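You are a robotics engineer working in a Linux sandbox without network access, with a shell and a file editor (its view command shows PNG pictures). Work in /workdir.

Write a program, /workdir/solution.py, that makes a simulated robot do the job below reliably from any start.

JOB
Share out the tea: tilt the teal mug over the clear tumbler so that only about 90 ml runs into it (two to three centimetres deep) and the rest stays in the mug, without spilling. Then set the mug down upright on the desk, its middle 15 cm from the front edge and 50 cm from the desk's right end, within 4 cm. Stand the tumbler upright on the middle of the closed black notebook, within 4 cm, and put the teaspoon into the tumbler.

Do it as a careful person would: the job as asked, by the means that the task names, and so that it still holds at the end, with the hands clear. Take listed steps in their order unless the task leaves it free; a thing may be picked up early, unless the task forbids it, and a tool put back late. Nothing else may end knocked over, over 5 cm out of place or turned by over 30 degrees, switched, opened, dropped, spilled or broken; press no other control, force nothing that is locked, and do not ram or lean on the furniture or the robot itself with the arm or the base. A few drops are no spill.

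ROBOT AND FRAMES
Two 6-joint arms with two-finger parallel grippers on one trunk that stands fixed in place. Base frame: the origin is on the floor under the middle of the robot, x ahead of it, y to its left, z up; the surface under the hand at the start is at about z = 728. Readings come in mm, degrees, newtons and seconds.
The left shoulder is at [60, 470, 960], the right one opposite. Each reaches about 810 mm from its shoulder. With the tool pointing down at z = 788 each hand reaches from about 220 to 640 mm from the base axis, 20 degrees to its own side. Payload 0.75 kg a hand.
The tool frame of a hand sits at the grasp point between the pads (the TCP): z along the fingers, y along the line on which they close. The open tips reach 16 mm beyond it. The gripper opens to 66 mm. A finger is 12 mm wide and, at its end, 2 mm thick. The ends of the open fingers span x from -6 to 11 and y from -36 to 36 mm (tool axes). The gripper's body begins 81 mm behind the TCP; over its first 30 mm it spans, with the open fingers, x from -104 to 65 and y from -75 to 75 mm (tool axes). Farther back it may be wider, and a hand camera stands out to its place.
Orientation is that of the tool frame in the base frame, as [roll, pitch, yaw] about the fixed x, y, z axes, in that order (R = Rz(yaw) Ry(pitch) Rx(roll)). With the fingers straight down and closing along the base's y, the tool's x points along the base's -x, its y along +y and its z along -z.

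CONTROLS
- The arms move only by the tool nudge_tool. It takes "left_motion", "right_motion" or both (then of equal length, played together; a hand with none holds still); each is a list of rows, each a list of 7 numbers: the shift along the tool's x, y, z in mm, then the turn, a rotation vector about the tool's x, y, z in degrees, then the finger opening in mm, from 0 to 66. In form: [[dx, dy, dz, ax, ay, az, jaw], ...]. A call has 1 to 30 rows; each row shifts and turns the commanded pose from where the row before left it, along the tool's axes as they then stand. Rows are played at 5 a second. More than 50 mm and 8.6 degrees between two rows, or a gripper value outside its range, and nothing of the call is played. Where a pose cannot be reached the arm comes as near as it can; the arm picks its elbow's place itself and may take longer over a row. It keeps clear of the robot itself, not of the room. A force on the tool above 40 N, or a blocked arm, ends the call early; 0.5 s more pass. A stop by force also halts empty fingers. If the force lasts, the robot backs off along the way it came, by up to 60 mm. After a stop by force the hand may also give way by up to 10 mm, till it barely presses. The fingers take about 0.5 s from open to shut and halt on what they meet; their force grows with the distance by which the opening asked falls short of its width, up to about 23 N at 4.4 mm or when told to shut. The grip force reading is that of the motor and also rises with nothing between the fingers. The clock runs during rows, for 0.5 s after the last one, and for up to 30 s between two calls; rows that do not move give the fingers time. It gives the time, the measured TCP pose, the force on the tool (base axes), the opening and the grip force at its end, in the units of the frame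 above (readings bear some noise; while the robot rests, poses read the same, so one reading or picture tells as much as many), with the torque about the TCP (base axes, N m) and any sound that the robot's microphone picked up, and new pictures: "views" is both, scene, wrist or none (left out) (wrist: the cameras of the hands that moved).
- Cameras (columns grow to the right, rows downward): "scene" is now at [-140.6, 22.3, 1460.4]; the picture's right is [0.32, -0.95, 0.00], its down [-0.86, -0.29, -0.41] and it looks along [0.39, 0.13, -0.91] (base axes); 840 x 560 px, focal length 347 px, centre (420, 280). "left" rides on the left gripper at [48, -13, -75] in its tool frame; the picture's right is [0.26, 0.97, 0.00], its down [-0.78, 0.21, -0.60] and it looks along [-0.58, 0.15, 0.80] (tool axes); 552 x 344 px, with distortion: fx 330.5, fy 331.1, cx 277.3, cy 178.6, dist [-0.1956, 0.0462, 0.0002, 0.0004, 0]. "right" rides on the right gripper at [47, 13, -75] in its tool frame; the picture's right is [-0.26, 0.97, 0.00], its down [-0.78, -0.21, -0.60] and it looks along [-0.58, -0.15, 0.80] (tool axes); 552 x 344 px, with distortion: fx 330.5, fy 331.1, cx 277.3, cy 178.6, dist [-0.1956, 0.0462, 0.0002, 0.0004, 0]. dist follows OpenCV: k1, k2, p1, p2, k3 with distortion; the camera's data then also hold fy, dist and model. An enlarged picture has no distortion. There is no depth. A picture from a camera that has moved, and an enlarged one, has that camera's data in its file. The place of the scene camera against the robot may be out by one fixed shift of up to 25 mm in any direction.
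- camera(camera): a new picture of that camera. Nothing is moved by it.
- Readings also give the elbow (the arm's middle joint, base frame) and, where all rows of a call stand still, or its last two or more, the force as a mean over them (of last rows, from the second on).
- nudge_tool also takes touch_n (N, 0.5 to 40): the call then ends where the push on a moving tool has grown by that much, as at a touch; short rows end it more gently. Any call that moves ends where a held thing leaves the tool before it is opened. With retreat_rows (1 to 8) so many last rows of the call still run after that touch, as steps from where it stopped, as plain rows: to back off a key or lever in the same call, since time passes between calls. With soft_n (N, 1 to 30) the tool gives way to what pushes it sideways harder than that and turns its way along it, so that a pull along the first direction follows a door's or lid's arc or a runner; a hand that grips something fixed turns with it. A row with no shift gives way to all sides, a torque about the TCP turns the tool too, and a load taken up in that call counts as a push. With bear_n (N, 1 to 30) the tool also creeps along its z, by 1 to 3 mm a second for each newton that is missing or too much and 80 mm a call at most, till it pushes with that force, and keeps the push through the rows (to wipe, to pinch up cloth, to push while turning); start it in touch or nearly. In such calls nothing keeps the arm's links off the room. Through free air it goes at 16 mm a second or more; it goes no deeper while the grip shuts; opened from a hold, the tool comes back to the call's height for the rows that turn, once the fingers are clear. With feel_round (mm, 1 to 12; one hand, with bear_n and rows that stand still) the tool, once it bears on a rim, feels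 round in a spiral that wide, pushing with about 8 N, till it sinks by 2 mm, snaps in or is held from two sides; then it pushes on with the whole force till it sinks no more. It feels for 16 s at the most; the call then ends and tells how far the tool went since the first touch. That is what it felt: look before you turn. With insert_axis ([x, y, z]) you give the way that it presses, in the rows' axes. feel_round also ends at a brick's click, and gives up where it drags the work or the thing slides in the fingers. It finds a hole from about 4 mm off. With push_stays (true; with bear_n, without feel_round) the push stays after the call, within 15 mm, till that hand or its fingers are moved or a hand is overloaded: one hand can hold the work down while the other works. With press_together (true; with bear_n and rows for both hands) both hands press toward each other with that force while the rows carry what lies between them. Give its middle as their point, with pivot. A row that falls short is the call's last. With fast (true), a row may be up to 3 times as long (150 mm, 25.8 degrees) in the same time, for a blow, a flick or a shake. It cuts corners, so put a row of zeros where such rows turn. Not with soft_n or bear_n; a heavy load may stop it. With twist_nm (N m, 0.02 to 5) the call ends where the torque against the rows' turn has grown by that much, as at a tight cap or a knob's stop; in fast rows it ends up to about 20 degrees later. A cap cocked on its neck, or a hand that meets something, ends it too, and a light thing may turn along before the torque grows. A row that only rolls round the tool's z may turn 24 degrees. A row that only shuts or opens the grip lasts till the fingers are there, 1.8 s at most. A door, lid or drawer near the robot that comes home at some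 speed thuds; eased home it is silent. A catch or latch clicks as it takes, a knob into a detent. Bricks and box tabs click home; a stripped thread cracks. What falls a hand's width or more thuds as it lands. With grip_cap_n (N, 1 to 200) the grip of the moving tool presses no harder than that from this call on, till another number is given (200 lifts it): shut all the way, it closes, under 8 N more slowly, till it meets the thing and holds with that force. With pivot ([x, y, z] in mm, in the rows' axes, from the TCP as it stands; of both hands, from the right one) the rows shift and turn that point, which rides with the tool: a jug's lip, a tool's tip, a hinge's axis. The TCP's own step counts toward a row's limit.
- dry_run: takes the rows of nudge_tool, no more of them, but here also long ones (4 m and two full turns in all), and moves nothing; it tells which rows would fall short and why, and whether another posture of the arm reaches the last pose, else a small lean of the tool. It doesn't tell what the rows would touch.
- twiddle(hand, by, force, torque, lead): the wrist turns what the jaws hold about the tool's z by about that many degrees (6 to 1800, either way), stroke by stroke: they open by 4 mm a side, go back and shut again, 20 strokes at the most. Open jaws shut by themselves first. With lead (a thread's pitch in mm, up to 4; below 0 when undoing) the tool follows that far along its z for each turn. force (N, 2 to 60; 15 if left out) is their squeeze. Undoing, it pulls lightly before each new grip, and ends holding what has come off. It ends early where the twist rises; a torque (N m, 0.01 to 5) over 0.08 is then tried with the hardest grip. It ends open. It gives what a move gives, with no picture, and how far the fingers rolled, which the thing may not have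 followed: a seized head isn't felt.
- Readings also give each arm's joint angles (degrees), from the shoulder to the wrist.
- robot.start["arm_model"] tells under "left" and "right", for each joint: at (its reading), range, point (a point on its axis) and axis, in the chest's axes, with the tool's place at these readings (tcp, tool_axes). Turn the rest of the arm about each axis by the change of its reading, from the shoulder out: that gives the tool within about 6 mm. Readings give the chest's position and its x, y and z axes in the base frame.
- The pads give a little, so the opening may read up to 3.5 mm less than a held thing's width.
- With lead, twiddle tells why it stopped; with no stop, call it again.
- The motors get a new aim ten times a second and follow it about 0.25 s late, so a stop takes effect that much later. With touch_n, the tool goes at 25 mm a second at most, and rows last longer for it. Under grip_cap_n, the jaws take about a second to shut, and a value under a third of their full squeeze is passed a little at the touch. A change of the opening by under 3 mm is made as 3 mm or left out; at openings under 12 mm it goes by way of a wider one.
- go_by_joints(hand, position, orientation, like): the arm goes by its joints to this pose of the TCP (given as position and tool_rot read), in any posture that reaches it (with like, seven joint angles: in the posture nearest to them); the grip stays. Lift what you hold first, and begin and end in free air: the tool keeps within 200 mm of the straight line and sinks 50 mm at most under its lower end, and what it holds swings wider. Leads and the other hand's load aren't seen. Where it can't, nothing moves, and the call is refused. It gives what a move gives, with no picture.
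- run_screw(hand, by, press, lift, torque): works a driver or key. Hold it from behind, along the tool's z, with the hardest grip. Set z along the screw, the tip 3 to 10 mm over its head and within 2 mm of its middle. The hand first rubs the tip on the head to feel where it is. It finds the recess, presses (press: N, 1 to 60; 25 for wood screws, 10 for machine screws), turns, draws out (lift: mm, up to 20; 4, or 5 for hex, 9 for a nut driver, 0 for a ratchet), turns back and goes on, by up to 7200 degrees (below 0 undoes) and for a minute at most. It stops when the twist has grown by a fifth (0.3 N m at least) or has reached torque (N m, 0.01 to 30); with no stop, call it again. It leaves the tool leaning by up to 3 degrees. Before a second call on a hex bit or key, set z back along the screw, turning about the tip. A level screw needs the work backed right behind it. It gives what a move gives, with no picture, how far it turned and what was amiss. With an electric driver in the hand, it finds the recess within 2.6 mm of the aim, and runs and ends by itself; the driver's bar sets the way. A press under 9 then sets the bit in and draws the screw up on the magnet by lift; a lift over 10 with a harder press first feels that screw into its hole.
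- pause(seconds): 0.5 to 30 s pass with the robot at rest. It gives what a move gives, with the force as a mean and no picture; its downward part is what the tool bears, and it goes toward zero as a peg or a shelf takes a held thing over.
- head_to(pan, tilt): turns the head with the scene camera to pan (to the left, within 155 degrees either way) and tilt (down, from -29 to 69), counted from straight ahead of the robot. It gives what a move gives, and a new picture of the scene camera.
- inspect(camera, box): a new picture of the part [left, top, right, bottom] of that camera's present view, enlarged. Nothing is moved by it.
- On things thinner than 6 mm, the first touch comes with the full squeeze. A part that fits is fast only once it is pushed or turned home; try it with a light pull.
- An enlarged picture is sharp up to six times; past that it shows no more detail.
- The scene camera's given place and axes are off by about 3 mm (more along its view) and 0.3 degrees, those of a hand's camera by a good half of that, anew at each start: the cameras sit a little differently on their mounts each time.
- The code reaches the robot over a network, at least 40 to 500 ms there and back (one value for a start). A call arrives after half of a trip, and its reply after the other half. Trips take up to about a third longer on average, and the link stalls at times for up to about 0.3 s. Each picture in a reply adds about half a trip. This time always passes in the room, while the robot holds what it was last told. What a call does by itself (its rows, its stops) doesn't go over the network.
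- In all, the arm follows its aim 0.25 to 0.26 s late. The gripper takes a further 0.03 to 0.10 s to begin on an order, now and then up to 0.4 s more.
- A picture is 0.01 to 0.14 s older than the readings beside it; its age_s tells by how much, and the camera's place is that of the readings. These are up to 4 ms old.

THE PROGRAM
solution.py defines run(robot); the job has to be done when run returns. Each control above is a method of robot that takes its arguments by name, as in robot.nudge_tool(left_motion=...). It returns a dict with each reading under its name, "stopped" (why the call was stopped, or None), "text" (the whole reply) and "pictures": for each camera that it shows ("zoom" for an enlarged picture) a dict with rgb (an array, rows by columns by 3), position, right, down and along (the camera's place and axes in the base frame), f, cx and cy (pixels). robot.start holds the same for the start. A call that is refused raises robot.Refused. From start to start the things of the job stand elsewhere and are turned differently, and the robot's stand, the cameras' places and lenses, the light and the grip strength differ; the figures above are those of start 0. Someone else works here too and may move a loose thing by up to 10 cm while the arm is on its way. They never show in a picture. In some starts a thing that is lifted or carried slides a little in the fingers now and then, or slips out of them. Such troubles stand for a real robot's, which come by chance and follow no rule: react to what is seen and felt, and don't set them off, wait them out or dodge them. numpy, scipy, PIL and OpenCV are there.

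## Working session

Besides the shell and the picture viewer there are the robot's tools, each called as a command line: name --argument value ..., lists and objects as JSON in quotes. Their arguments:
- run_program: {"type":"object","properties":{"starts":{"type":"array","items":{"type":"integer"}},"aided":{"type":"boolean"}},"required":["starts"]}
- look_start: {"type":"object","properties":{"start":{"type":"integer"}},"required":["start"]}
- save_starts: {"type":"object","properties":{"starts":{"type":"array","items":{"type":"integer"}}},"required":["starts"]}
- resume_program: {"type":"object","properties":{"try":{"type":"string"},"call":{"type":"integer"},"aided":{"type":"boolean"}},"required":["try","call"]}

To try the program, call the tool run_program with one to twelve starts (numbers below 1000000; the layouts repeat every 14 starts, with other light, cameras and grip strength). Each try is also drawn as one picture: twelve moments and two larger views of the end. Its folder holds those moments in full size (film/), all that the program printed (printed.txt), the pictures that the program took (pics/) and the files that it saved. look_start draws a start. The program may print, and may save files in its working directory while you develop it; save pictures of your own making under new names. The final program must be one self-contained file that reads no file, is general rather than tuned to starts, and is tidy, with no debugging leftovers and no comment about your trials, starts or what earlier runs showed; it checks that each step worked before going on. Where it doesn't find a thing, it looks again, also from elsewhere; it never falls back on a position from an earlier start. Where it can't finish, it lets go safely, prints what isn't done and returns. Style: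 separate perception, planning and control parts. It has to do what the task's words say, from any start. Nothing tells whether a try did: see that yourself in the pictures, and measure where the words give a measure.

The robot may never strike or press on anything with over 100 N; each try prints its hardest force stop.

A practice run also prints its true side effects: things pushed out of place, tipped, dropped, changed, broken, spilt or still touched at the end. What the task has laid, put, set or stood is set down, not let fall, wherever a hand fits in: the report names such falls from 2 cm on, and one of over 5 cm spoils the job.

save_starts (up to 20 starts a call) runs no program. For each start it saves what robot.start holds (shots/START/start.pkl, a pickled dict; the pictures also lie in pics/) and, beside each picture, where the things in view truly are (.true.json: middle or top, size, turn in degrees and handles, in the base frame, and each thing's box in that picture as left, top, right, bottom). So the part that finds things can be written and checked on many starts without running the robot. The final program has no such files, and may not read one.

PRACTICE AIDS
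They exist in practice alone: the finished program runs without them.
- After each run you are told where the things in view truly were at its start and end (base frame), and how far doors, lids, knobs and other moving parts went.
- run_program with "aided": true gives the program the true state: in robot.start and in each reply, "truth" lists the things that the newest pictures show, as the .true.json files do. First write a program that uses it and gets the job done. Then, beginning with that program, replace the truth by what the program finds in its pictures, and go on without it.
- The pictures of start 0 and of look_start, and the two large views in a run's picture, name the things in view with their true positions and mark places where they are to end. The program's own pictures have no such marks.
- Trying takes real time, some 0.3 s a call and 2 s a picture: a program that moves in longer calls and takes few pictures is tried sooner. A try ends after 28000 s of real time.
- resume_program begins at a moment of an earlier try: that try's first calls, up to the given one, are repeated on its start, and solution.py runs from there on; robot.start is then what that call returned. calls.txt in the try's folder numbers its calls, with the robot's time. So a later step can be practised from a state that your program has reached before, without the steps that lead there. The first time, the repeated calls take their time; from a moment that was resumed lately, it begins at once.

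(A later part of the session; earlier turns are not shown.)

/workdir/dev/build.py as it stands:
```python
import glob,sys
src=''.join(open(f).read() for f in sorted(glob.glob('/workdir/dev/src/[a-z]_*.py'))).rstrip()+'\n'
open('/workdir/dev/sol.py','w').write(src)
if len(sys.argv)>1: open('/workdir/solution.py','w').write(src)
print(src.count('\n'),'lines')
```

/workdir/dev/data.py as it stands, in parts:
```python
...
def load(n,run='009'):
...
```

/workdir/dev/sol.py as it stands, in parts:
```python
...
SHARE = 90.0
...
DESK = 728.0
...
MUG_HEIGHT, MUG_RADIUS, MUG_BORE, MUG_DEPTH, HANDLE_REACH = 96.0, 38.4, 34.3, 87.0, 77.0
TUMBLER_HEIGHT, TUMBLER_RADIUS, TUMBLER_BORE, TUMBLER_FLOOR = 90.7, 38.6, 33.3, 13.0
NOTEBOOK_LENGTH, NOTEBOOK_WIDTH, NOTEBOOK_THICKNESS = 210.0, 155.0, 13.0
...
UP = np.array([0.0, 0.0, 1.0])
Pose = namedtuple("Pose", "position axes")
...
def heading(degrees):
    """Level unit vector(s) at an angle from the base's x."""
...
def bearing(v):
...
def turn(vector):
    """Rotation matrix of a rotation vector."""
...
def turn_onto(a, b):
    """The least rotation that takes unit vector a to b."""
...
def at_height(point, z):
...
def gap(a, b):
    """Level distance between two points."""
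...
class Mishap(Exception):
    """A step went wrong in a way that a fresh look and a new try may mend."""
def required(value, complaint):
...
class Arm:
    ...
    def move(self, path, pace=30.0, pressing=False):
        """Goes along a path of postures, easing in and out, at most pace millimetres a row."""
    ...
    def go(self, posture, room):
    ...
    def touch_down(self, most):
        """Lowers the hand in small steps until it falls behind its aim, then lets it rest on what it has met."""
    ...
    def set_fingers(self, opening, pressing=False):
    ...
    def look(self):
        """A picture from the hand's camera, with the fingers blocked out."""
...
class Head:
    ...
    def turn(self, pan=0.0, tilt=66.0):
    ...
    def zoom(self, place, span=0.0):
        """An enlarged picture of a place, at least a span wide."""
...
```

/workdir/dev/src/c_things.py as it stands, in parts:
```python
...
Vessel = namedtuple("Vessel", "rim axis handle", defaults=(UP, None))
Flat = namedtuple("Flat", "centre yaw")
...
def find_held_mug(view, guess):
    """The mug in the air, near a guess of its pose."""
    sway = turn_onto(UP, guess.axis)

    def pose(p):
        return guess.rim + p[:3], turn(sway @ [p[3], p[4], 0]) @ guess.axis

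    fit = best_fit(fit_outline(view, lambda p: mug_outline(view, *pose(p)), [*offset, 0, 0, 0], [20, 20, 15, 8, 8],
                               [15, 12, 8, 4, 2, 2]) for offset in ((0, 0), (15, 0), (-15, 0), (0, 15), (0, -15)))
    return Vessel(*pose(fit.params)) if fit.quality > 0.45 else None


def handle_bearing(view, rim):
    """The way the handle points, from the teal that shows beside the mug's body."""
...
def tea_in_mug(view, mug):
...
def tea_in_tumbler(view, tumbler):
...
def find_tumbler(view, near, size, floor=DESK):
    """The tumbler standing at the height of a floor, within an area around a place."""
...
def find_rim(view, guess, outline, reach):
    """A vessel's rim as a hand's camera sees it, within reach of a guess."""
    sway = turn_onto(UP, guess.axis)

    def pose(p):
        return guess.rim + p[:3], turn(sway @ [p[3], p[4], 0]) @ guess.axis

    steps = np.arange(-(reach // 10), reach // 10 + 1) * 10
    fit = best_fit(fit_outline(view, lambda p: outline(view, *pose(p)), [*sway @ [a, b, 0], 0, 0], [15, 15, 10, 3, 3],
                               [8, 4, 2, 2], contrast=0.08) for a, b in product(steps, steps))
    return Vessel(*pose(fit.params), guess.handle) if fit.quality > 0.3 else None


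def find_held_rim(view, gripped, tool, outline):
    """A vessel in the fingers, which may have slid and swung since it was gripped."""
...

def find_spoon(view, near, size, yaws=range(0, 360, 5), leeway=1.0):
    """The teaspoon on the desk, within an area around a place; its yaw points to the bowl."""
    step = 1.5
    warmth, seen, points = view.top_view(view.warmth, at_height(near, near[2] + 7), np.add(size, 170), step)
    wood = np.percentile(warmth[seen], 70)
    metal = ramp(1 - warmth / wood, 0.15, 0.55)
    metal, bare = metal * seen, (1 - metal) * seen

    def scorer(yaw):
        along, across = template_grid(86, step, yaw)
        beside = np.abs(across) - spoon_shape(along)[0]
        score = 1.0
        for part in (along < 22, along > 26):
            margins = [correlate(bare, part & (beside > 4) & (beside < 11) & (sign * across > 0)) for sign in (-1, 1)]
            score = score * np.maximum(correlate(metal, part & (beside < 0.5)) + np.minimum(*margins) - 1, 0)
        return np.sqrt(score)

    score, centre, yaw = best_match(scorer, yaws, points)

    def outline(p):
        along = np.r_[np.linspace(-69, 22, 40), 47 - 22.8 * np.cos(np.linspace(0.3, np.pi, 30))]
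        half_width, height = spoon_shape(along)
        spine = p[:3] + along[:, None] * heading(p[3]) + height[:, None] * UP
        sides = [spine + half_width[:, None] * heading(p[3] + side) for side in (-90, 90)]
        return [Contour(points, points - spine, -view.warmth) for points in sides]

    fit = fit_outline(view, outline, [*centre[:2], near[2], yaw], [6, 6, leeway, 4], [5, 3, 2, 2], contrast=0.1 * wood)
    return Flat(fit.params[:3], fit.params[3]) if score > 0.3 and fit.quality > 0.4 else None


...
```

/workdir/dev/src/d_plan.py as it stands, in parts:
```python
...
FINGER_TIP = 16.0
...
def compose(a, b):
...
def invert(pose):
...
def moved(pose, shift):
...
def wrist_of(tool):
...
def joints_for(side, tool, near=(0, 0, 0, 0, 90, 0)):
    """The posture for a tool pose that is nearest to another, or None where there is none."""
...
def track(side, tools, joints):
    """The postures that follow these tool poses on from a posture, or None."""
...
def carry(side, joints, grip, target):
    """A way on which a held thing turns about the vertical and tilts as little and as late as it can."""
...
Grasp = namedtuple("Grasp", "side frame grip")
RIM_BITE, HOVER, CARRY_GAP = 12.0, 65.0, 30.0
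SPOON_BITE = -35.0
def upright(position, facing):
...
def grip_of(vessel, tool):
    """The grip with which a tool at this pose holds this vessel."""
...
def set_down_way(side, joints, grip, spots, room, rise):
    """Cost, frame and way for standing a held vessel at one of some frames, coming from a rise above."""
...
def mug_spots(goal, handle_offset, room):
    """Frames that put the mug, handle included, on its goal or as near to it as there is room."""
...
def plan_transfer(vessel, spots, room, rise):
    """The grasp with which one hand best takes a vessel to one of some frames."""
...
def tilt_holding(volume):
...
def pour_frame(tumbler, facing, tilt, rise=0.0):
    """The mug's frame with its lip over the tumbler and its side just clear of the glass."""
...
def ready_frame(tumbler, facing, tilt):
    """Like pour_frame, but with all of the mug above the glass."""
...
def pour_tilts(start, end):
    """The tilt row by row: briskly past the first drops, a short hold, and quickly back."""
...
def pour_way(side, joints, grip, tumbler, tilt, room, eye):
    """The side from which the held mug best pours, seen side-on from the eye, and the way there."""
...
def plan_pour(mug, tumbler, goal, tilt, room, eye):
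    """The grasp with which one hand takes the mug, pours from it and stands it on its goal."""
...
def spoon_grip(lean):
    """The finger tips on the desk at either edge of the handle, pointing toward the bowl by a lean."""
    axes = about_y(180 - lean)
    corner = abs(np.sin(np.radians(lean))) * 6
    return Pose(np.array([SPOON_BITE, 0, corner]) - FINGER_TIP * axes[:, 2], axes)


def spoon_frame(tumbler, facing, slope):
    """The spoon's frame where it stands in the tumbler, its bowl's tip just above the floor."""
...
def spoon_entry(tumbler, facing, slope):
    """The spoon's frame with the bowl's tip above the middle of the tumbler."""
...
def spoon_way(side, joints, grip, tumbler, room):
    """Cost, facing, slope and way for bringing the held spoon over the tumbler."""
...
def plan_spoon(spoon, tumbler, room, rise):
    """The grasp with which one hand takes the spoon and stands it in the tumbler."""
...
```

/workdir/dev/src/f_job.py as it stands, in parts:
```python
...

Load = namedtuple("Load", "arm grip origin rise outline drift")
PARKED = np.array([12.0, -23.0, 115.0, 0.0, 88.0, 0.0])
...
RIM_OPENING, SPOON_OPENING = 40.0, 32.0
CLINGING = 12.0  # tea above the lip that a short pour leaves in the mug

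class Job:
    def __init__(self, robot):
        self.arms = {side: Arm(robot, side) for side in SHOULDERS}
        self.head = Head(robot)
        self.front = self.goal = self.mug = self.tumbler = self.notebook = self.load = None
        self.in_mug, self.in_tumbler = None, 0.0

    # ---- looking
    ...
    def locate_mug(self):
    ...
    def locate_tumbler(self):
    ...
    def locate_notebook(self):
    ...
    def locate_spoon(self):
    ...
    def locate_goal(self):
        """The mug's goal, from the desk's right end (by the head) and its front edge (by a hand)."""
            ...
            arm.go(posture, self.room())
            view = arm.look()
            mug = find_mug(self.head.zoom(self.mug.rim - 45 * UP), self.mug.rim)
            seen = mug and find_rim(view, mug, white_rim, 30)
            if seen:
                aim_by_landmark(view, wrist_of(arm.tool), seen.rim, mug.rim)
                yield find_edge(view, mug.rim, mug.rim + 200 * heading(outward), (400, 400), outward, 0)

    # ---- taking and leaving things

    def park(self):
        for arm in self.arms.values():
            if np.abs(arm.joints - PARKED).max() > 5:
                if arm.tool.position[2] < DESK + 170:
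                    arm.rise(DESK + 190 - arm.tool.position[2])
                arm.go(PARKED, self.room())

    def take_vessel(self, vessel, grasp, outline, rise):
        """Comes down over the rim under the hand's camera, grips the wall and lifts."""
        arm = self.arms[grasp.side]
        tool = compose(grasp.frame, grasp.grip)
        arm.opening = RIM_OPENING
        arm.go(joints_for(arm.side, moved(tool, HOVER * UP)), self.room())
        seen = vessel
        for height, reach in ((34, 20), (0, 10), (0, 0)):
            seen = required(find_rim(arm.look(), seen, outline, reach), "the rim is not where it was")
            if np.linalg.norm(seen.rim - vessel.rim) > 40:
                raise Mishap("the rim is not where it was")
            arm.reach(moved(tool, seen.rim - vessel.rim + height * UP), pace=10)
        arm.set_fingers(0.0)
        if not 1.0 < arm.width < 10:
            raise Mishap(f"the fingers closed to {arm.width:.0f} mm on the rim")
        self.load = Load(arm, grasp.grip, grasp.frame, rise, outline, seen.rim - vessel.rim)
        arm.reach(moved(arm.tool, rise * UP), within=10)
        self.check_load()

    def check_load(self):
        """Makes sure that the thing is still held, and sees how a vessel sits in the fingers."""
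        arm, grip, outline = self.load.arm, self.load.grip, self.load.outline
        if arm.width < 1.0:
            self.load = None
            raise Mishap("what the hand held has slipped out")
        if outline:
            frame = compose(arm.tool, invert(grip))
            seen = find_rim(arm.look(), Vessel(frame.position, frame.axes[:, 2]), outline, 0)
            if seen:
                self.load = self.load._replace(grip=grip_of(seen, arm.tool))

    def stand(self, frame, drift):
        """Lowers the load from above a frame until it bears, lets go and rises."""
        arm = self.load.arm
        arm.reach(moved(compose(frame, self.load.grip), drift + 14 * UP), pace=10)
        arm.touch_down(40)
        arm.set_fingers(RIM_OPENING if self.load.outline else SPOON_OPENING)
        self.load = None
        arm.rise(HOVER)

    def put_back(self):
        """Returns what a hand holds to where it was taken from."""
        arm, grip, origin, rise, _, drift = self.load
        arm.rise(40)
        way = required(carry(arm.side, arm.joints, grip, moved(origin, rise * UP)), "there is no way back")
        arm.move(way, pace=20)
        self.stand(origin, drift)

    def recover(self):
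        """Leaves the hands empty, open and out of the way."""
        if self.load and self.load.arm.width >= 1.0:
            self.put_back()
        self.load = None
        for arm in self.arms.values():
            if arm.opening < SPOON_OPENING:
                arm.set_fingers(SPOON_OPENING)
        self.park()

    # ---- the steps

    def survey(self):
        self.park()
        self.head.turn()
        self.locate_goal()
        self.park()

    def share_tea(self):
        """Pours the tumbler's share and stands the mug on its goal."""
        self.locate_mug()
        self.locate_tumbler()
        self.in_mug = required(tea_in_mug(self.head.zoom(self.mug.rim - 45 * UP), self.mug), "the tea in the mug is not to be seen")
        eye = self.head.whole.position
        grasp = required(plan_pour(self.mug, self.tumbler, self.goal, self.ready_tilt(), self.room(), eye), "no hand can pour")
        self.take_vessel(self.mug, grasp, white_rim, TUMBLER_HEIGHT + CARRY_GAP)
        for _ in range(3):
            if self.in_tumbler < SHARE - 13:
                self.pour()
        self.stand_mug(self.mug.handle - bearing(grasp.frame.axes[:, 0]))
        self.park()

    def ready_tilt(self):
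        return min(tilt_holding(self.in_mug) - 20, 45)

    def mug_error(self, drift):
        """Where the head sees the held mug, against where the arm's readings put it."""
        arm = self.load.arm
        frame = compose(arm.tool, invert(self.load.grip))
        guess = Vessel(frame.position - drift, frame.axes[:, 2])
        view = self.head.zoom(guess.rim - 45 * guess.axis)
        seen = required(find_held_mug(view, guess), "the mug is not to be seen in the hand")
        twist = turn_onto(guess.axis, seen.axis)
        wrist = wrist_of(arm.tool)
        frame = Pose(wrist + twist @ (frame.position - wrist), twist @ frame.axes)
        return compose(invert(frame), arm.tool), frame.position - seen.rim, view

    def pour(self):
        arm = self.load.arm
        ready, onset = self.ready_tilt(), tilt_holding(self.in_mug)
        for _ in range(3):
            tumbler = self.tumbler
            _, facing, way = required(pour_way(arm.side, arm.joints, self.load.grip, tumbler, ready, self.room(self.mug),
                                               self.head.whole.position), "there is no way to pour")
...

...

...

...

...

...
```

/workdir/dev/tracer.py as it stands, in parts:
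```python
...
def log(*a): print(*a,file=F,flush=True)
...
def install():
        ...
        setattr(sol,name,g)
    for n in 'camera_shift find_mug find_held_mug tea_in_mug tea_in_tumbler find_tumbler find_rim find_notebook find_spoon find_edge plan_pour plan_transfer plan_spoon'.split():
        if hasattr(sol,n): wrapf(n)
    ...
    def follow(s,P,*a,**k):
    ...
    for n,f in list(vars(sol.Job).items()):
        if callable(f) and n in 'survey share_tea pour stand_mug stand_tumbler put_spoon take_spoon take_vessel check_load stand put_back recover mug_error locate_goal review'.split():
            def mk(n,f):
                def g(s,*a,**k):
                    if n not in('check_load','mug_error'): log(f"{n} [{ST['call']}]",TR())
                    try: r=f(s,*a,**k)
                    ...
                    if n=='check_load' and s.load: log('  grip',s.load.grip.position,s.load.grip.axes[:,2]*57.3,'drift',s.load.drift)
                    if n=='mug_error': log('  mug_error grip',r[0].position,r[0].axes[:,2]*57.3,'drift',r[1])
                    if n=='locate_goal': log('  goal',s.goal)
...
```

```bash
cd /workdir/dev; python - <<'E'
p='src/c_things.py'; s=open(p).read()
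s=s.replace("def find_spoon(view, near, size, yaws=range(0, 360, 5), leeway=1.0):","def find_spoon(view, near, size, yaws=range(0, 360, 5)):")
s=s.replace("at_height(near, near[2] + 7), np.add(size, 170)","at_height(near, DESK + 7), np.add(size, 170)")
s=s.replace("[*centre[:2], near[2], yaw], [6, 6, leeway, 4]","[*centre[:2], DESK, yaw], [6, 6, 2, 4]")
s=s.replace("return Flat(fit.params[:3], fit.params[3]) if score > 0.3","return Flat(at_height(fit.params, DESK), fit.params[3]) if score > 0.3")
s=s.replace("    return Vessel(*pose(fit.params)) if fit.quality > 0.45 else None\n\n\ndef template_grid","    return Vessel(*pose(fit.params)) if fit.quality > 0.6 else None\n\n\ndef template_grid")
s=s.replace("guess.handle) if fit.quality > 0.3 else None","guess.handle) if fit.quality > 0.45 else None")
open(p,'w').write(s)
p='src/d_plan.py'; s=open(p).read()
s=s.replace("RIM_BITE, HOVER, CARRY_GAP = 12.0, 65.0, 30.0","RIM_BITE, HOVER, CARRY_GAP = 20.0, 75.0, 30.0")
s=s.replace("    corner = abs(np.sin(np.radians(lean))) * 6\n","    corner = 12 * max(np.sin(np.radians(lean)), 0)\n")
open(p,'w').write(s)
p='src/f_job.py'; s=open(p).read()
head=s[:s.index('    # ---- taking and leaving things')]
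head=head.replace('Load = namedtuple("Load", "arm grip origin rise outline drift")',
'''# What a hand holds: how it was taken, how it now sits in the fingers, the outline that it shows
# to the hand's camera, and how far the arm's readings put it from where the head saw it.
Load = namedtuple("Load", "arm grasp grip outline drift")''')
head=head.replace("CLINGING = 12.0","MUG_RISE, TUMBLER_RISE, SPOON_RISE = TUMBLER_HEIGHT + CARRY_GAP, 50.0, 130.0\nMOST_MISHAPS = 10\nCLINGING = 12.0")
head=head.replace("        self.in_mug, self.in_tumbler = None, 0.0\n","        self.in_mug, self.in_tumbler, self.spoon_put = None, 0.0, False\n")
body='''    # ---- taking and leaving things

    def park(self):
        for arm in self.arms.values():
            if np.abs(arm.joints - PARKED).max() > 5:
                if arm.tool.position[2] < DESK + 170:
                    arm.rise(DESK + 190 - arm.tool.position[2])
                arm.go(PARKED, self.room())

    def take_vessel(self, vessel, grasp, outline, rise):
        """Comes down over the rim under the hand's camera, grips the wall and lifts."""
        arm = self.arms[grasp.side]
        tool = compose(grasp.frame, grasp.grip)
        arm.opening = RIM_OPENING
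        arm.go(joints_for(arm.side, moved(tool, HOVER * UP)), self.room())
        seen = vessel
        for height, reach in ((RIM_BITE + FINGER_TIP + 6, 20), (12, 10), (0, 0)):
            seen = find_rim(arm.look(), seen, outline, reach)
            if seen is None or np.linalg.norm(seen.rim - vessel.rim) > 35:
                raise Mishap("the rim is not where it was")
            arm.reach(moved(tool, seen.rim - vessel.rim + height * UP), pace=10)
        arm.set_fingers(0.0)
        if not 1.0 < arm.width < 14:
            raise Mishap(f"the fingers closed to {arm.width:.0f} mm on the rim")
        self.load = Load(arm, grasp, grasp.grip, outline, seen.rim - vessel.rim)
        arm.reach(moved(arm.tool, rise * UP), within=10)
        self.check_load()

    def take_spoon(self, spoon, grasp):
        """Comes down over the handle under the hand's camera, feels for the desk, grips and lifts."""
        arm = self.arms[grasp.side]
        askew = bearing(grasp.frame.axes[:, 0]) - spoon.yaw
        arm.opening = 66.0
        arm.go(joints_for(arm.side, compose(compose(grasp.frame, grasp.grip), Pose(np.array([25.0, 0, -70]), np.eye(3)))), self.room())
        seen = spoon
        for height, size, opening in ((30, 60, 50.0), (11, 30, SPOON_OPENING)):
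            seen = required(find_spoon(arm.look(), seen.centre, (size, size), seen.yaw + np.arange(-12, 13, 3)), "the teaspoon is not where it was")
            arm.opening = opening
            arm.reach(moved(compose(upright(seen.centre, seen.yaw + askew), grasp.grip), height * UP), pace=10)
        arm.touch_down(25)
        arm.look()
        arm.set_fingers(0.0, pressing=True)
        if not 2.0 < arm.width < 14:
            raise Mishap(f"the fingers closed to {arm.width:.0f} mm on the teaspoon")
        self.load = Load(arm, grasp, grasp.grip, None, seen.centre - spoon.centre)
        arm.rise(SPOON_RISE)
        self.check_load()

    def check_load(self):
        """Makes sure that the thing is still held, and sees how a vessel sits in the fingers."""
        arm, outline = self.load.arm, self.load.outline
        if arm.width < 1.0:
            raise Mishap("what the hand held has slipped out")
        if outline:
            frame = compose(arm.tool, invert(self.load.grasp.grip))
            seen = find_held_rim(arm.look(), Vessel(frame.position, frame.axes[:, 2]), arm.tool, mug_outline if outline is white_rim else outline)
            if seen:
                self.load = self.load._replace(grip=grip_of(seen, arm.tool))

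    def sight_mug(self):
        """Corrects the held mug's grip and drift by what the head sees; gives the picture, or None."""
        arm = self.load.arm
        frame = compose(arm.tool, invert(self.load.grip))
        guess = Vessel(frame.position - self.load.drift, frame.axes[:, 2])
        view = self.head.zoom(guess.rim - 45 * guess.axis)
        seen = find_held_mug(view, guess)
        if seen is None:
            return None
        twist = turn_onto(guess.axis, seen.axis)
        pivot = (wrist_of(arm.tool) + arm.tool.position) / 2
        frame = Pose(pivot + twist @ (frame.position - pivot), twist @ frame.axes)
        self.load = self.load._replace(grip=compose(invert(frame), arm.tool), drift=frame.position - seen.rim)
        return view

    def tool_for(self, frame):
        """The tool pose that brings the load to a frame."""
        return moved(compose(frame, self.load.grip), self.load.drift)

    def stand(self, frame):
        """Lowers the load from above a frame until it bears, lets go and rises."""
        arm = self.load.arm
        arm.reach(moved(self.tool_for(frame), 15 * UP), pace=10, within=4)
        arm.touch_down(45)
        arm.set_fingers(RIM_OPENING if self.load.outline else SPOON_OPENING)
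        self.load = None
        arm.rise(HOVER)

    def stand_mug(self, place):
        arm, room = self.load.arm, self.room(self.mug)
        handle_offset = self.mug.handle - bearing(self.load.grasp.frame.axes[:, 0])
        spots = mug_spots(place, handle_offset, room)
        _, frame, way = required(set_down_way(arm.side, arm.joints, self.load.grip, spots, room, MUG_RISE), "the mug's place is out of reach")
        arm.move(way, pace=22)
        self.check_load()
        arm.reach(moved(self.tool_for(frame), 45 * UP), within=8)
        self.check_load()
        self.sight_mug()
        self.stand(frame)
        self.mug = Vessel(frame.position, UP, bearing(frame.axes[:, 0]) + handle_offset)

    def put_back(self):
        """Returns what a hand holds to where it was taken from."""
        arm, origin = self.load.arm, self.load.grasp.frame
        height = compose(arm.tool, invert(self.load.grip)).position[2] - origin.position[2]
        if gap(arm.tool.position, self.tool_for(origin).position) > 20:
            arm.rise(max(SPOON_RISE - height, 30))
            if self.load.outline is white_rim:
                return self.stand_mug(origin.position)
            arm.move(required(carry(arm.side, arm.joints, self.load.grip, moved(origin, SPOON_RISE * UP)), "there is no way back"), pace=20)
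        self.check_load()
        self.stand(origin)

    def recover(self):
        """Leaves the hands empty, open and out of the way."""
        if self.load and self.load.arm.width >= 1.0:
            self.put_back()
        self.load = None
        for arm in self.arms.values():
            if arm.opening < SPOON_OPENING:
                arm.set_fingers(SPOON_OPENING)
        self.park()

    # ---- the steps

    def survey(self):
        self.head.turn()
        self.locate_goal()

    def share_tea(self):
        """Pours the tumbler's share and stands the mug on its goal."""
        self.locate_mug()
        self.locate_tumbler()
        if self.in_mug is None:
            self.in_mug = required(tea_in_mug(self.head.zoom(self.mug.rim - 45 * UP), self.mug), "the tea in the mug is not to be seen")
        eye = self.head.whole.position
        grasp = required(plan_pour(self.mug, self.tumbler, self.goal, self.ready_tilt(), self.room(), eye), "no hand can pour")
        self.take_vessel(self.mug, grasp, white_rim, MUG_RISE)
        while not self.tea_is_shared():
            self.pour()
        self.stand_mug(self.goal)

    def ready_tilt(self):
        return min(tilt_holding(self.in_mug) - 20, 45)

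    def check_bite(self):
        if -self.load.grip.position[2] < RIM_BITE - 14:
            raise Mishap("the mug has slid too far in the fingers to pour from it")

    def pour(self):
        arm = self.load.arm
        ready, onset = self.ready_tilt(), tilt_holding(self.in_mug)
        for _ in range(3):
            self.check_bite()
            tumbler = self.tumbler
            _, facing, way = required(pour_way(arm.side, arm.joints, self.load.grip, tumbler, ready, self.room(self.mug),
                                               self.head.whole.position), "there is no way to pour")
            arm.move(way, pace=22)
            self.check_load()
            self.locate_tumbler()
            if gap(self.tumbler.rim, tumbler.rim) < 15:
                break
        self.check_bite()
        start = pour_frame(self.tumbler, facing, onset - 9)
        for rise in (15, 0, 0, 0, 0):
            view = required(self.sight_mug(), "the mug is not to be seen in the hand")
            target = moved(self.tool_for(start), rise * UP)
            if not rise and np.linalg.norm(target.position - arm.tool.position) < 3:
                break
            arm.reach(target, pace=8, within=2)
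        seen = find_tumbler(view, self.tumbler.rim, (30, 30))
        if seen is None or gap(seen.rim, self.tumbler.rim) > 8:
            raise Mishap("the tumbler is not where it was")
        rest = self.in_mug + self.in_tumbler - SHARE
        end = min(tilt_holding(rest - CLINGING), 88)
        tools = [self.tool_for(pour_frame(self.tumbler, facing, tilt)) for tilt in pour_tilts(onset - 9, end)]
        arm.follow(required(track(arm.side, tools, arm.joints), "there is no way to pour")[1:])
        self.in_mug, self.in_tumbler = rest, SHARE
        arm.reach(self.tool_for(ready_frame(self.tumbler, facing, ready)), pace=10, within=10)
        self.check_load()
        self.in_tumbler = tea_in_tumbler(self.head.zoom(self.tumbler.rim - 25 * UP), self.tumbler) or SHARE
        print(f"The tumbler holds {self.in_tumbler:.0f} ml.")

    def move_mug(self):
        room = self.room(self.mug)
        spots = mug_spots(self.goal, 90, room)
        self.take_vessel(self.mug, required(plan_transfer(self.mug, spots, room, MUG_RISE), "no hand can move the mug"), white_rim, MUG_RISE)
        self.stand_mug(self.goal)

    def notebook_spots(self):
        return [(0.0, upright(self.notebook.centre + TUMBLER_HEIGHT * UP, facing)) for facing in range(0, 360, 15)]

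    def move_tumbler(self):
        room = self.room(self.tumbler)
        grasp = required(plan_transfer(self.tumbler, self.notebook_spots(), room, TUMBLER_RISE), "no hand reaches both tumbler and notebook")
        self.take_vessel(self.tumbler, grasp, glass_rim, TUMBLER_RISE + NOTEBOOK_THICKNESS)
        arm = self.load.arm
        for _ in range(3):
            notebook = self.notebook
            _, frame, way = required(set_down_way(arm.side, arm.joints, self.load.grip, self.notebook_spots(), room, TUMBLER_RISE),
                                     "the notebook is out of reach")
            arm.move(way, pace=20)
            self.check_load()
            self.locate_notebook()
            if gap(self.notebook.centre, notebook.centre) < 15:
                break
        self.stand(frame)
        self.tumbler = Vessel(frame.position)

    def put_spoon(self):
        spoon = self.locate_spoon()
        self.take_spoon(spoon, required(plan_spoon(spoon, self.tumbler, self.room(), SPOON_RISE), "no hand reaches the teaspoon"))
        arm, grip = self.load.arm, self.load.grip
        _, facing, slope, way = required(spoon_way(arm.side, arm.joints, grip, self.tumbler, self.room()), "the tumbler is out of reach")
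        arm.move(way, pace=25)
        self.check_load()
        seen = Vessel((find_rim(arm.look(), self.tumbler, glass_rim, 20) or self.tumbler).rim)
        self.head.zoom(self.tumbler.rim)
        arm.reach(compose(spoon_entry(seen, facing, slope), grip))
        arm.reach(compose(spoon_frame(seen, facing, slope), grip), pace=8)
        arm.look()
        self.head.zoom(self.tumbler.rim)
        arm.set_fingers(SPOON_OPENING)
        self.load, self.spoon_put = None, True
        arm.reach(moved(arm.tool, 20 * UP - 50 * arm.tool.axes[:, 2]), within=10)

    # ---- checks

    def tea_is_shared(self):
        return self.in_tumbler > SHARE - 14

    def mug_is_placed(self):
        """Whether the mug is on its goal, or as near as the tumbler lets it come."""
        self.locate_mug()
        self.locate_tumbler()
        middle = self.mug.rim + (HANDLE_REACH - MUG_RADIUS) / 4 * heading(self.mug.handle)
        return gap(middle, self.goal) < (20 if gap(self.tumbler.rim, self.goal) > 130 else 90)

    def tumbler_is_placed(self):
        self.locate_notebook()
        return gap(self.tumbler.rim, self.notebook.centre) < 20

    def spoon_is_placed(self):
        return self.spoon_put


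def run(robot):
    job = Job(robot)
    steps = [("finding the mug's place", lambda: job.goal is not None, job.survey),
             ("sharing the tea", job.tea_is_shared, job.share_tea),
             ("setting down the mug", job.mug_is_placed, job.move_mug),
             ("standing the tumbler on the notebook", job.tumbler_is_placed, job.move_tumbler),
             ("putting the teaspoon into the tumbler", job.spoon_is_placed, job.put_spoon)]
    reached = 0
    for _ in range(len(steps) + MOST_MISHAPS):
        try:
            job.recover()
            for reached, (_, is_done, step) in enumerate(steps):
                if not is_done():
                    step()
                    break
            else:
                print("The job is done.")
                return
        except Mishap as mishap:
            print(f"While {steps[reached][0]}: {mishap}.")
    print("Not done:", ", ".join(name for name, _, _ in steps[reached:]))
'''
open(p,'w').write(head+body)
p='tracer.py'; s=open(p).read()
s=s.replace("find_rim find_notebook","find_rim find_held_rim find_spoon_in find_notebook")
s=s.replace("'survey share_tea pour stand_mug stand_tumbler put_spoon take_spoon take_vessel check_load stand put_back recover mug_error locate_goal review'","'share_tea pour stand_mug move_mug move_tumbler put_spoon take_spoon take_vessel check_load stand put_back recover sight_mug locate_goal'")
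s=s.replace("('check_load','mug_error')","('check_load','sight_mug')")
s=s.replace("if n=='mug_error': log('  mug_error grip',r[0].position,r[0].axes[:,2]*57.3,'drift',r[1])","if n=='sight_mug': log('  sighted grip',s.load.grip.position,s.load.grip.axes[:,2]*57.3,'drift',s.load.drift)")
open(p,'w').write(s)
E
python build.py
```

```text
1434 lines
```

run_program --starts '[0,1,2,3]' --aided true

```text
start 0: the program ran to its end; ended at 249 s after 133 calls; force stops 0; side effects: none; picture: runs/015_start0/film.png
truly, at the start (base frame, mm): mug middle [378.0, -285.0, 775.0], turned -93.0 degrees; tumbler middle [289.0, -140.0, 774.0], turned -37.0 degrees; desk front top [335.0, -100.0, 728.0], turned -90.0 degrees; notebook middle [371.0, 76.0, 734.0], turned 149.0 degrees; teaspoon middle [320.0, 323.0, 735.0], turned -180.0 degrees; memory card middle [496.0, -168.0, 729.0], turned -78.0 degrees; monitor power button middle [671.0, -215.0, 868.0], slid to -0.0 (shut 0.0, open 2.0); enter key middle [534.0, -110.0, 736.0], slid to -0.0 (shut 0.0, open 2.0); keypad point key middle [534.0, -92.0, 736.0], slid to -0.0 (shut 0.0, open 2.0); usb stick middle [579.0, -172.0, 732.0], turned -105.0 degrees; keypad three key middle [552.0, -92.0, 738.0], slid to -0.0 (shut 0.0, open 2.0); wireless mouse middle [595.0, -338.0, 752.0], turned -104.0 degrees; keypad zero key middle [533.0, -66.0, 736.0], slid to -0.0 (shut 0.0, open 2.0); keypad plus key middle [571.0, -109.0, 739.0], slid to -0.0 (shut 0.0, open 2.0); keypad two key middle [552.0, -74.0, 738.0], slid to -0.0 (shut 0.0, open 2.0); keypad six key middle [571.0, -91.0, 739.0], slid to -0.0 (shut 0.0, open 2.0)
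truly, at the end (base frame, mm): mug middle [344.0, -277.0, 775.0], turned -148.0 degrees; tumbler middle [379.0, 75.0, 787.0], turned 169.0 degrees; desk front top [335.0, -100.0, 728.0], turned -90.0 degrees; notebook middle [371.0, 76.0, 734.0], turned 149.0 degrees; teaspoon middle [369.0, 66.0, 808.0], turned 35.0 degrees; microfibre cloth middle [379.0, 694.0, 731.0], its own corners [[214.0, 864.0, 731.0], [212.0, 540.0, 732.0], [535.0, 532.0, 731.0], [537.0, 855.0, 733.0]], 100% lying open; condenser microphone middle [550.0, -530.0, 738.0], turned 87.0 degrees; headphone volume knob middle [668.0, -490.0, 849.0], turned to 0.0 degrees (shut 0.0, open 270.0); main volume knob middle [673.0, -461.0, 842.0], turned to 45.0 degrees (shut 0.0, open 270.0); wireless mouse middle [595.0, -338.0, 752.0], turned -104.0 degrees; mouse pad middle [580.0, -346.0, 729.0], turned -98.0 degrees; right mouse button middle [619.0, -360.0, 762.0], slid to -0.0 (shut 0.0, open 1.0); headphone plug middle [678.0, -492.0, 822.0], turned -100.0 degrees; monitor mix knob middle [686.0, -392.0, 848.0], turned to 135.0 degrees (shut 0.0, open 270.0)
truly, parts that move: monitor power button slides from 0 (shut) to 2 (open) mm: -0 at the start, -0 to -0 on the way, -0 at the end; enter key slides from 0 (shut) to 2 (open) mm: -0 at the start, -0 to -0 on the way, -0 at the end; keypad point key slides from 0 (shut) to 2 (open) mm: -0 at the start, -0 to -0 on the way, -0 at the end; keypad three key slides from 0 (shut) to 2 (open) mm: -0 at the start, -0 to -0 on the way, -0 at the end; keypad zero key slides from 0 (shut) to 2 (open) mm: -0 at the start, -0 to -0 on the way, -0 at the end; keypad plus key slides from 0 (shut) to 2 (open) mm: -0 at the start, -0 to -0 on the way,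 -0 at the end; keypad two key slides from 0 (shut) to 2 (open) mm: -0 at the start, -0 to -0 on the way, -0 at the end; keypad six key slides from 0 (shut) to 2 (open) mm: -0 at the start, -0 to -0 on the way, -0 at the end
The tumbler holds 94 ml.
The job is done.

start 1: the program ran to its end; ended at 259 s after 133 calls; force stops 0; side effects: none; picture: runs/015_start1/film.png
truly, at the start (base frame, mm): mug middle [431.0, -298.0, 775.0], turned 80.0 degrees; tumbler middle [395.0, -136.0, 774.0], turned 73.0 degrees; desk front top [385.0, -150.0, 728.0], turned -90.0 degrees; notebook middle [344.0, 60.0, 734.0], turned -81.0 degrees; teaspoon middle [392.0, 299.0, 735.0], turned -111.0 degrees; altgr key middle [580.0, 23.0, 736.0], slid to -0.0 (shut 0.0, open 2.0); menu key middle [581.0, 0.0, 736.0], slid to -0.0 (shut 0.0, open 2.0); space bar middle [579.0, 93.0, 736.0], slid to -0.0 (shut 0.0, open 2.0); right ctrl key middle [581.0, -23.0, 736.0], slid to -0.0 (shut 0.0, open 2.0); memory card middle [546.0, -218.0, 729.0], turned -78.0 degrees; left key middle [582.0, -49.0, 736.0], slid to -0.0 (shut 0.0, open 2.0); point key middle [599.0, 32.0, 738.0], slid to -0.0 (shut 0.0, open 2.0); comma key middle [599.0, 49.0, 738.0], slid to -0.0 (shut 0.0, open 2.0); slash key middle [599.0, 14.0, 738.0], slid to -0.0 (shut 0.0, open 2.0); m key middle [598.0, 67.0, 738.0], slid to -0.0 (shut 0.0, open 2.0); n key middle [598.0, 85.0, 738.0], slid to -0.0 (shut 0.0, open 2.0)
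truly, at the end (base frame, mm): mug middle [402.0, -333.0, 775.0], turned -142.0 degrees; tumbler middle [341.0, 61.0, 787.0], turned -34.0 degrees; desk front top [385.0, -150.0, 728.0], turned -90.0 degrees; notebook middle [344.0, 60.0, 734.0], turned -81.0 degrees; teaspoon middle [329.0, 65.0, 808.0], turned -18.0 degrees; microfibre cloth middle [429.0, 644.0, 731.0], its own corners [[264.0, 814.0, 731.0], [261.0, 490.0, 732.0], [585.0, 482.0, 731.0], [587.0, 805.0, 733.0]], 100% lying open
truly, parts that move: altgr key slides from 0 (shut) to 2 (open) mm: -0 at the start, -0 to -0 on the way, -0 at the end; menu key slides from 0 (shut) to 2 (open) mm: -0 at the start, -0 to -0 on the way, -0 at the end; space bar slides from 0 (shut) to 2 (open) mm: -0 at the start, -0 to -0 on the way, -0 at the end; right ctrl key slides from 0 (shut) to 2 (open) mm: -0 at the start, -0 to -0 on the way, -0 at the end; left key slides from 0 (shut) to 2 (open) mm: -0 at the start, -0 to -0 on the way, -0 at the end; point key slides from 0 (shut) to 2 (open) mm: -0 at the start, -0 to -0 on the way, -0 at the end; comma key slides from 0 (shut) to 2 (open) mm: -0 at the start, -0 to -0 on the way, -0 at the end; slash key slides from 0 (shut) to 2 (open) mm: -0 at the start, -0 to -0 on the way, -0 at the end
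The tumbler holds 95 ml.
The job is done.

start 2: the program ran to its end; ended at 570 s after 225 calls; force stops 0; side effects: none; picture: runs/015_start2/film.png
truly, at the start (base frame, mm): mug middle [302.0, -214.0, 775.0], turned 112.0 degrees; tumbler middle [307.0, -40.0, 774.0], turned 133.0 degrees; desk front top [335.0, -100.0, 728.0], turned -90.0 degrees; notebook middle [383.0, 137.0, 734.0], turned -100.0 degrees; teaspoon middle [364.0, 315.0, 735.0], turned 103.0 degrees; altgr key middle [530.0, 73.0, 736.0], slid to -0.0 (shut 0.0, open 2.0); menu key middle [531.0, 50.0, 736.0], slid to -0.0 (shut 0.0, open 2.0); memory card middle [496.0, -168.0, 729.0], turned -78.0 degrees; space bar middle [529.0, 143.0, 736.0], slid to -0.0 (shut 0.0, open 2.0); right ctrl key middle [531.0, 27.0, 736.0], slid to -0.0 (shut 0.0, open 2.0); left key middle [532.0, 1.0, 736.0], slid to -0.0 (shut 0.0, open 2.0); point key middle [549.0, 82.0, 738.0], slid to -0.0 (shut 0.0, open 2.0); comma key middle [549.0, 99.0, 738.0], slid to -0.0 (shut 0.0, open 2.0); slash key middle [549.0, 64.0, 738.0], slid to -0.0 (shut 0.0, open 2.0); m key middle [548.0, 117.0, 738.0], slid to -0.0 (shut 0.0, open 2.0); n key middle [548.0, 135.0, 738.0], slid to -0.0 (shut 0.0, open 2.0)
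truly, at the end (base frame, mm): mug middle [355.0, -281.0, 775.0], turned -145.0 degrees; tumbler middle [386.0, 136.0, 787.0], turned 151.0 degrees; desk front top [335.0, -100.0, 728.0], turned -90.0 degrees; notebook middle [383.0, 137.0, 734.0], turned -100.0 degrees; teaspoon middle [364.0, 315.0, 735.0], turned 103.0 degrees; ctrl key middle [527.0, 258.0, 736.0], slid to -0.0 (shut 0.0, open 2.0); opt key middle [527.0, 235.0, 736.0], slid to -0.0 (shut 0.0, open 2.0); alt key middle [528.0, 213.0, 736.0], slid to -0.0 (shut 0.0, open 2.0); shift key middle [545.0, 251.0, 738.0], slid to -0.0 (shut 0.0, open 2.0); z key middle [546.0, 223.0, 738.0], slid to -0.0 (shut 0.0, open 2.0); x key middle [546.0, 205.0, 738.0], slid to -0.0 (shut 0.0, open 2.0); caps key middle [564.0, 256.0, 739.0], slid to -0.0 (shut 0.0, open 2.0); c key middle [547.0, 187.0, 738.0], slid to -0.0 (shut 0.0, open 2.0); a key middle [564.0, 232.0, 739.0], slid to -0.0 (shut 0.0, open 2.0); s key middle [565.0, 214.0, 739.0], slid to -0.0 (shut 0.0, open 2.0); v key middle [547.0, 170.0, 738.0], slid to -0.0 (shut 0.0, open 2.0)
truly, parts that move: altgr key slides from 0 (shut) to 2 (open) mm: -0 at the start, -0 to -0 on the way, -0 at the end; menu key slides from 0 (shut) to 2 (open) mm: -0 at the start, -0 to -0 on the way, -0 at the end; space bar slides from 0 (shut) to 2 (open) mm: -0 at the start, -0 to -0 on the way, -0 at the end; right ctrl key slides from 0 (shut) to 2 (open) mm: -0 at the start, -0 to -0 on the way, -0 at the end; left key slides from 0 (shut) to 2 (open) mm: -0 at the start, -0 to -0 on the way, -0 at the end; point key slides from 0 (shut) to 2 (open) mm: -0 at the start, -0 to -0 on the way, -0 at the end; comma key slides from 0 (shut) to 2 (open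) mm: -0 at the start, -0 to -0 on the way, -0 at the end; slash key slides from 0 (shut) to 2 (open) mm: -0 at the start, -0 to -0 on the way, -0 at the end
The tumbler holds 99 ml.
While putting the teaspoon into the tumbler: the teaspoon is not where it was.
While putting the teaspoon into the tumbler: the teaspoon is not where it was.
While putting the teaspoon into the tumbler: the teaspoon is not where it was.
While putting the teaspoon into the tumbler: the teaspoon is not where it was.
While putting the teaspoon into the tumbler: the teaspoon is not where it was.
While putting the teaspoon into the tumbler: the teaspoon is not where it was.
While putting the teaspoon into the tumbler: the teaspoon is not where it was.
While putting the teaspoon into the tumbler: the teaspoon is not where it was.
While putting the teaspoon into the tumbler: the teaspoon is not where it was.
While putting the teaspoon into the tumbler: the teaspoon is not where it was.
While putting the teaspoon into the tumbler: the teaspoon is not where it was.
While putting the teaspoon into the tumbler: the teaspoon is not where it was.
Not done: putting the teaspoon into the tumbler

start 3: the program ran to its end; ended at 114 s after 53 calls; force stops 4, the hardest at 40 N; side effects: mug is still touched; picture: runs/015_start3/film.png
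truly, at the start (base frame, mm): mug middle [407.0, -176.0, 775.0], turned 176.0 degrees; tumbler middle [445.0, -37.0, 774.0], turned 7.0 degrees; desk front top [385.0, -100.0, 728.0], turned -90.0 degrees; notebook middle [378.0, 135.0, 734.0], turned 93.0 degrees; teaspoon middle [452.0, 296.0, 735.0], turned -56.0 degrees
truly, at the end (base frame, mm): mug middle [434.0, -39.0, 869.0], turned 56.0 degrees; tumbler middle [445.0, -37.0, 774.0], turned 7.0 degrees; desk front top [385.0, -100.0, 728.0], turned -90.0 degrees; notebook middle [378.0, 135.0, 734.0], turned 93.0 degrees; teaspoon middle [452.0, 296.0, 735.0], turned -56.0 degrees; down key middle [582.0, -16.0, 736.0], slid to -0.0 (shut 0.0, open 2.0); right key middle [583.0, -34.0, 736.0], slid to -0.0 (shut 0.0, open 2.0); left key middle [582.0, 1.0, 736.0], slid to -0.0 (shut 0.0, open 2.0); keypad zero key middle [583.0, -66.0, 736.0], slid to -0.0 (shut 0.0, open 2.0); right ctrl key middle [581.0, 27.0, 736.0], slid to -0.0 (shut 0.0, open 2.0); keypad point key middle [584.0, -92.0, 736.0], slid to -0.0 (shut 0.0, open 2.0); menu key middle [581.0, 50.0, 736.0], slid to -0.0 (shut 0.0, open 2.0); up key middle [601.0, -16.0, 738.0], slid to -0.0 (shut 0.0, open 2.0); keypad one key middle [602.0, -56.0, 738.0], slid to -0.0 (shut 0.0, open 2.0); enter key middle [584.0, -110.0, 736.0], slid to -0.0 (shut 0.0, open 2.0); keypad two key middle [602.0, -74.0, 738.0], slid to -0.0 (shut 0.0, open 2.0)
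truly, parts that move: right speaker power switch turns from -11 (shut) to 11 (open) degrees: -11 at the start, -11 to -11 on the way, -11 at the end; monitor power button slides from 0 (shut) to 2 (open) mm: -0 at the start, -0 to -0 on the way, -0 at the end; right mouse button slides from 0 (shut) to 1 (open) mm: -0 at the start, -0 to -0 on the way, -0 at the end; scroll wheel turns from 0 (shut) to 360 (open) degrees: 0 at the start, 0 to 0 on the way, 0 at the end; left mouse button slides from 0 (shut) to 1 (open) mm: -0 at the start, -0 to -0 on the way, -0 at the end; input two gain knob turns from 0 (shut) to 270 (open) degrees: 0 at the start, 0 to 0 on the way, 0 at the end; monitor mix knob turns from 0 (shut) to 270 (open) degrees: 135 at the start, 135 to 135 on the way, 135 at the end; input one gain knob turns from 0 (shut) to 270 (open) degrees: 0 at the start, 0 to 0 on the way, 0 at the end
While sharing the tea: the right arm stopped: stopped in row 9 (right hand): the held thing left the tool; the commanded pose is now the measured one.
While sharing the tea: the right arm stopped: stopped in row 15 (right hand): the force on the tool passed its limit at 40 N (the readings are from after the stop); the commanded pose is now the measured one.
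While sharing the tea: the right arm stopped: stopped in row 9 (right hand): the force on the tool passed its limit at 40 N (the readings are from after the stop); the commanded pose is now the measured one.
While sharing the tea: the right arm stopped: stopped in row 4 (right hand): the force on the tool passed its limit at 40 N (the readings are from after the stop); the commanded pose is now the measured one.
While sharing the tea: the right arm stopped: stopped in row 4 (right hand): the force on the tool passed its limit at 40 N (the readings are from after the stop); the commanded pose is now the measured one.
While sharing the tea: the arm cannot rise.
While sharing the tea: the arm cannot rise.
While sharing the tea: the arm cannot rise.
While sharing the tea: the arm cannot rise.
While sharing the tea: the arm cannot rise.
While sharing the tea: the arm cannot rise.
While sharing the tea: the arm cannot rise.
While sharing the tea: the arm cannot rise.
While sharing the tea: the arm cannot rise.
Not done: sharing the tea, setting down the mug, standing the tumbler on the notebook, putting the teaspoon into the tumbler
```

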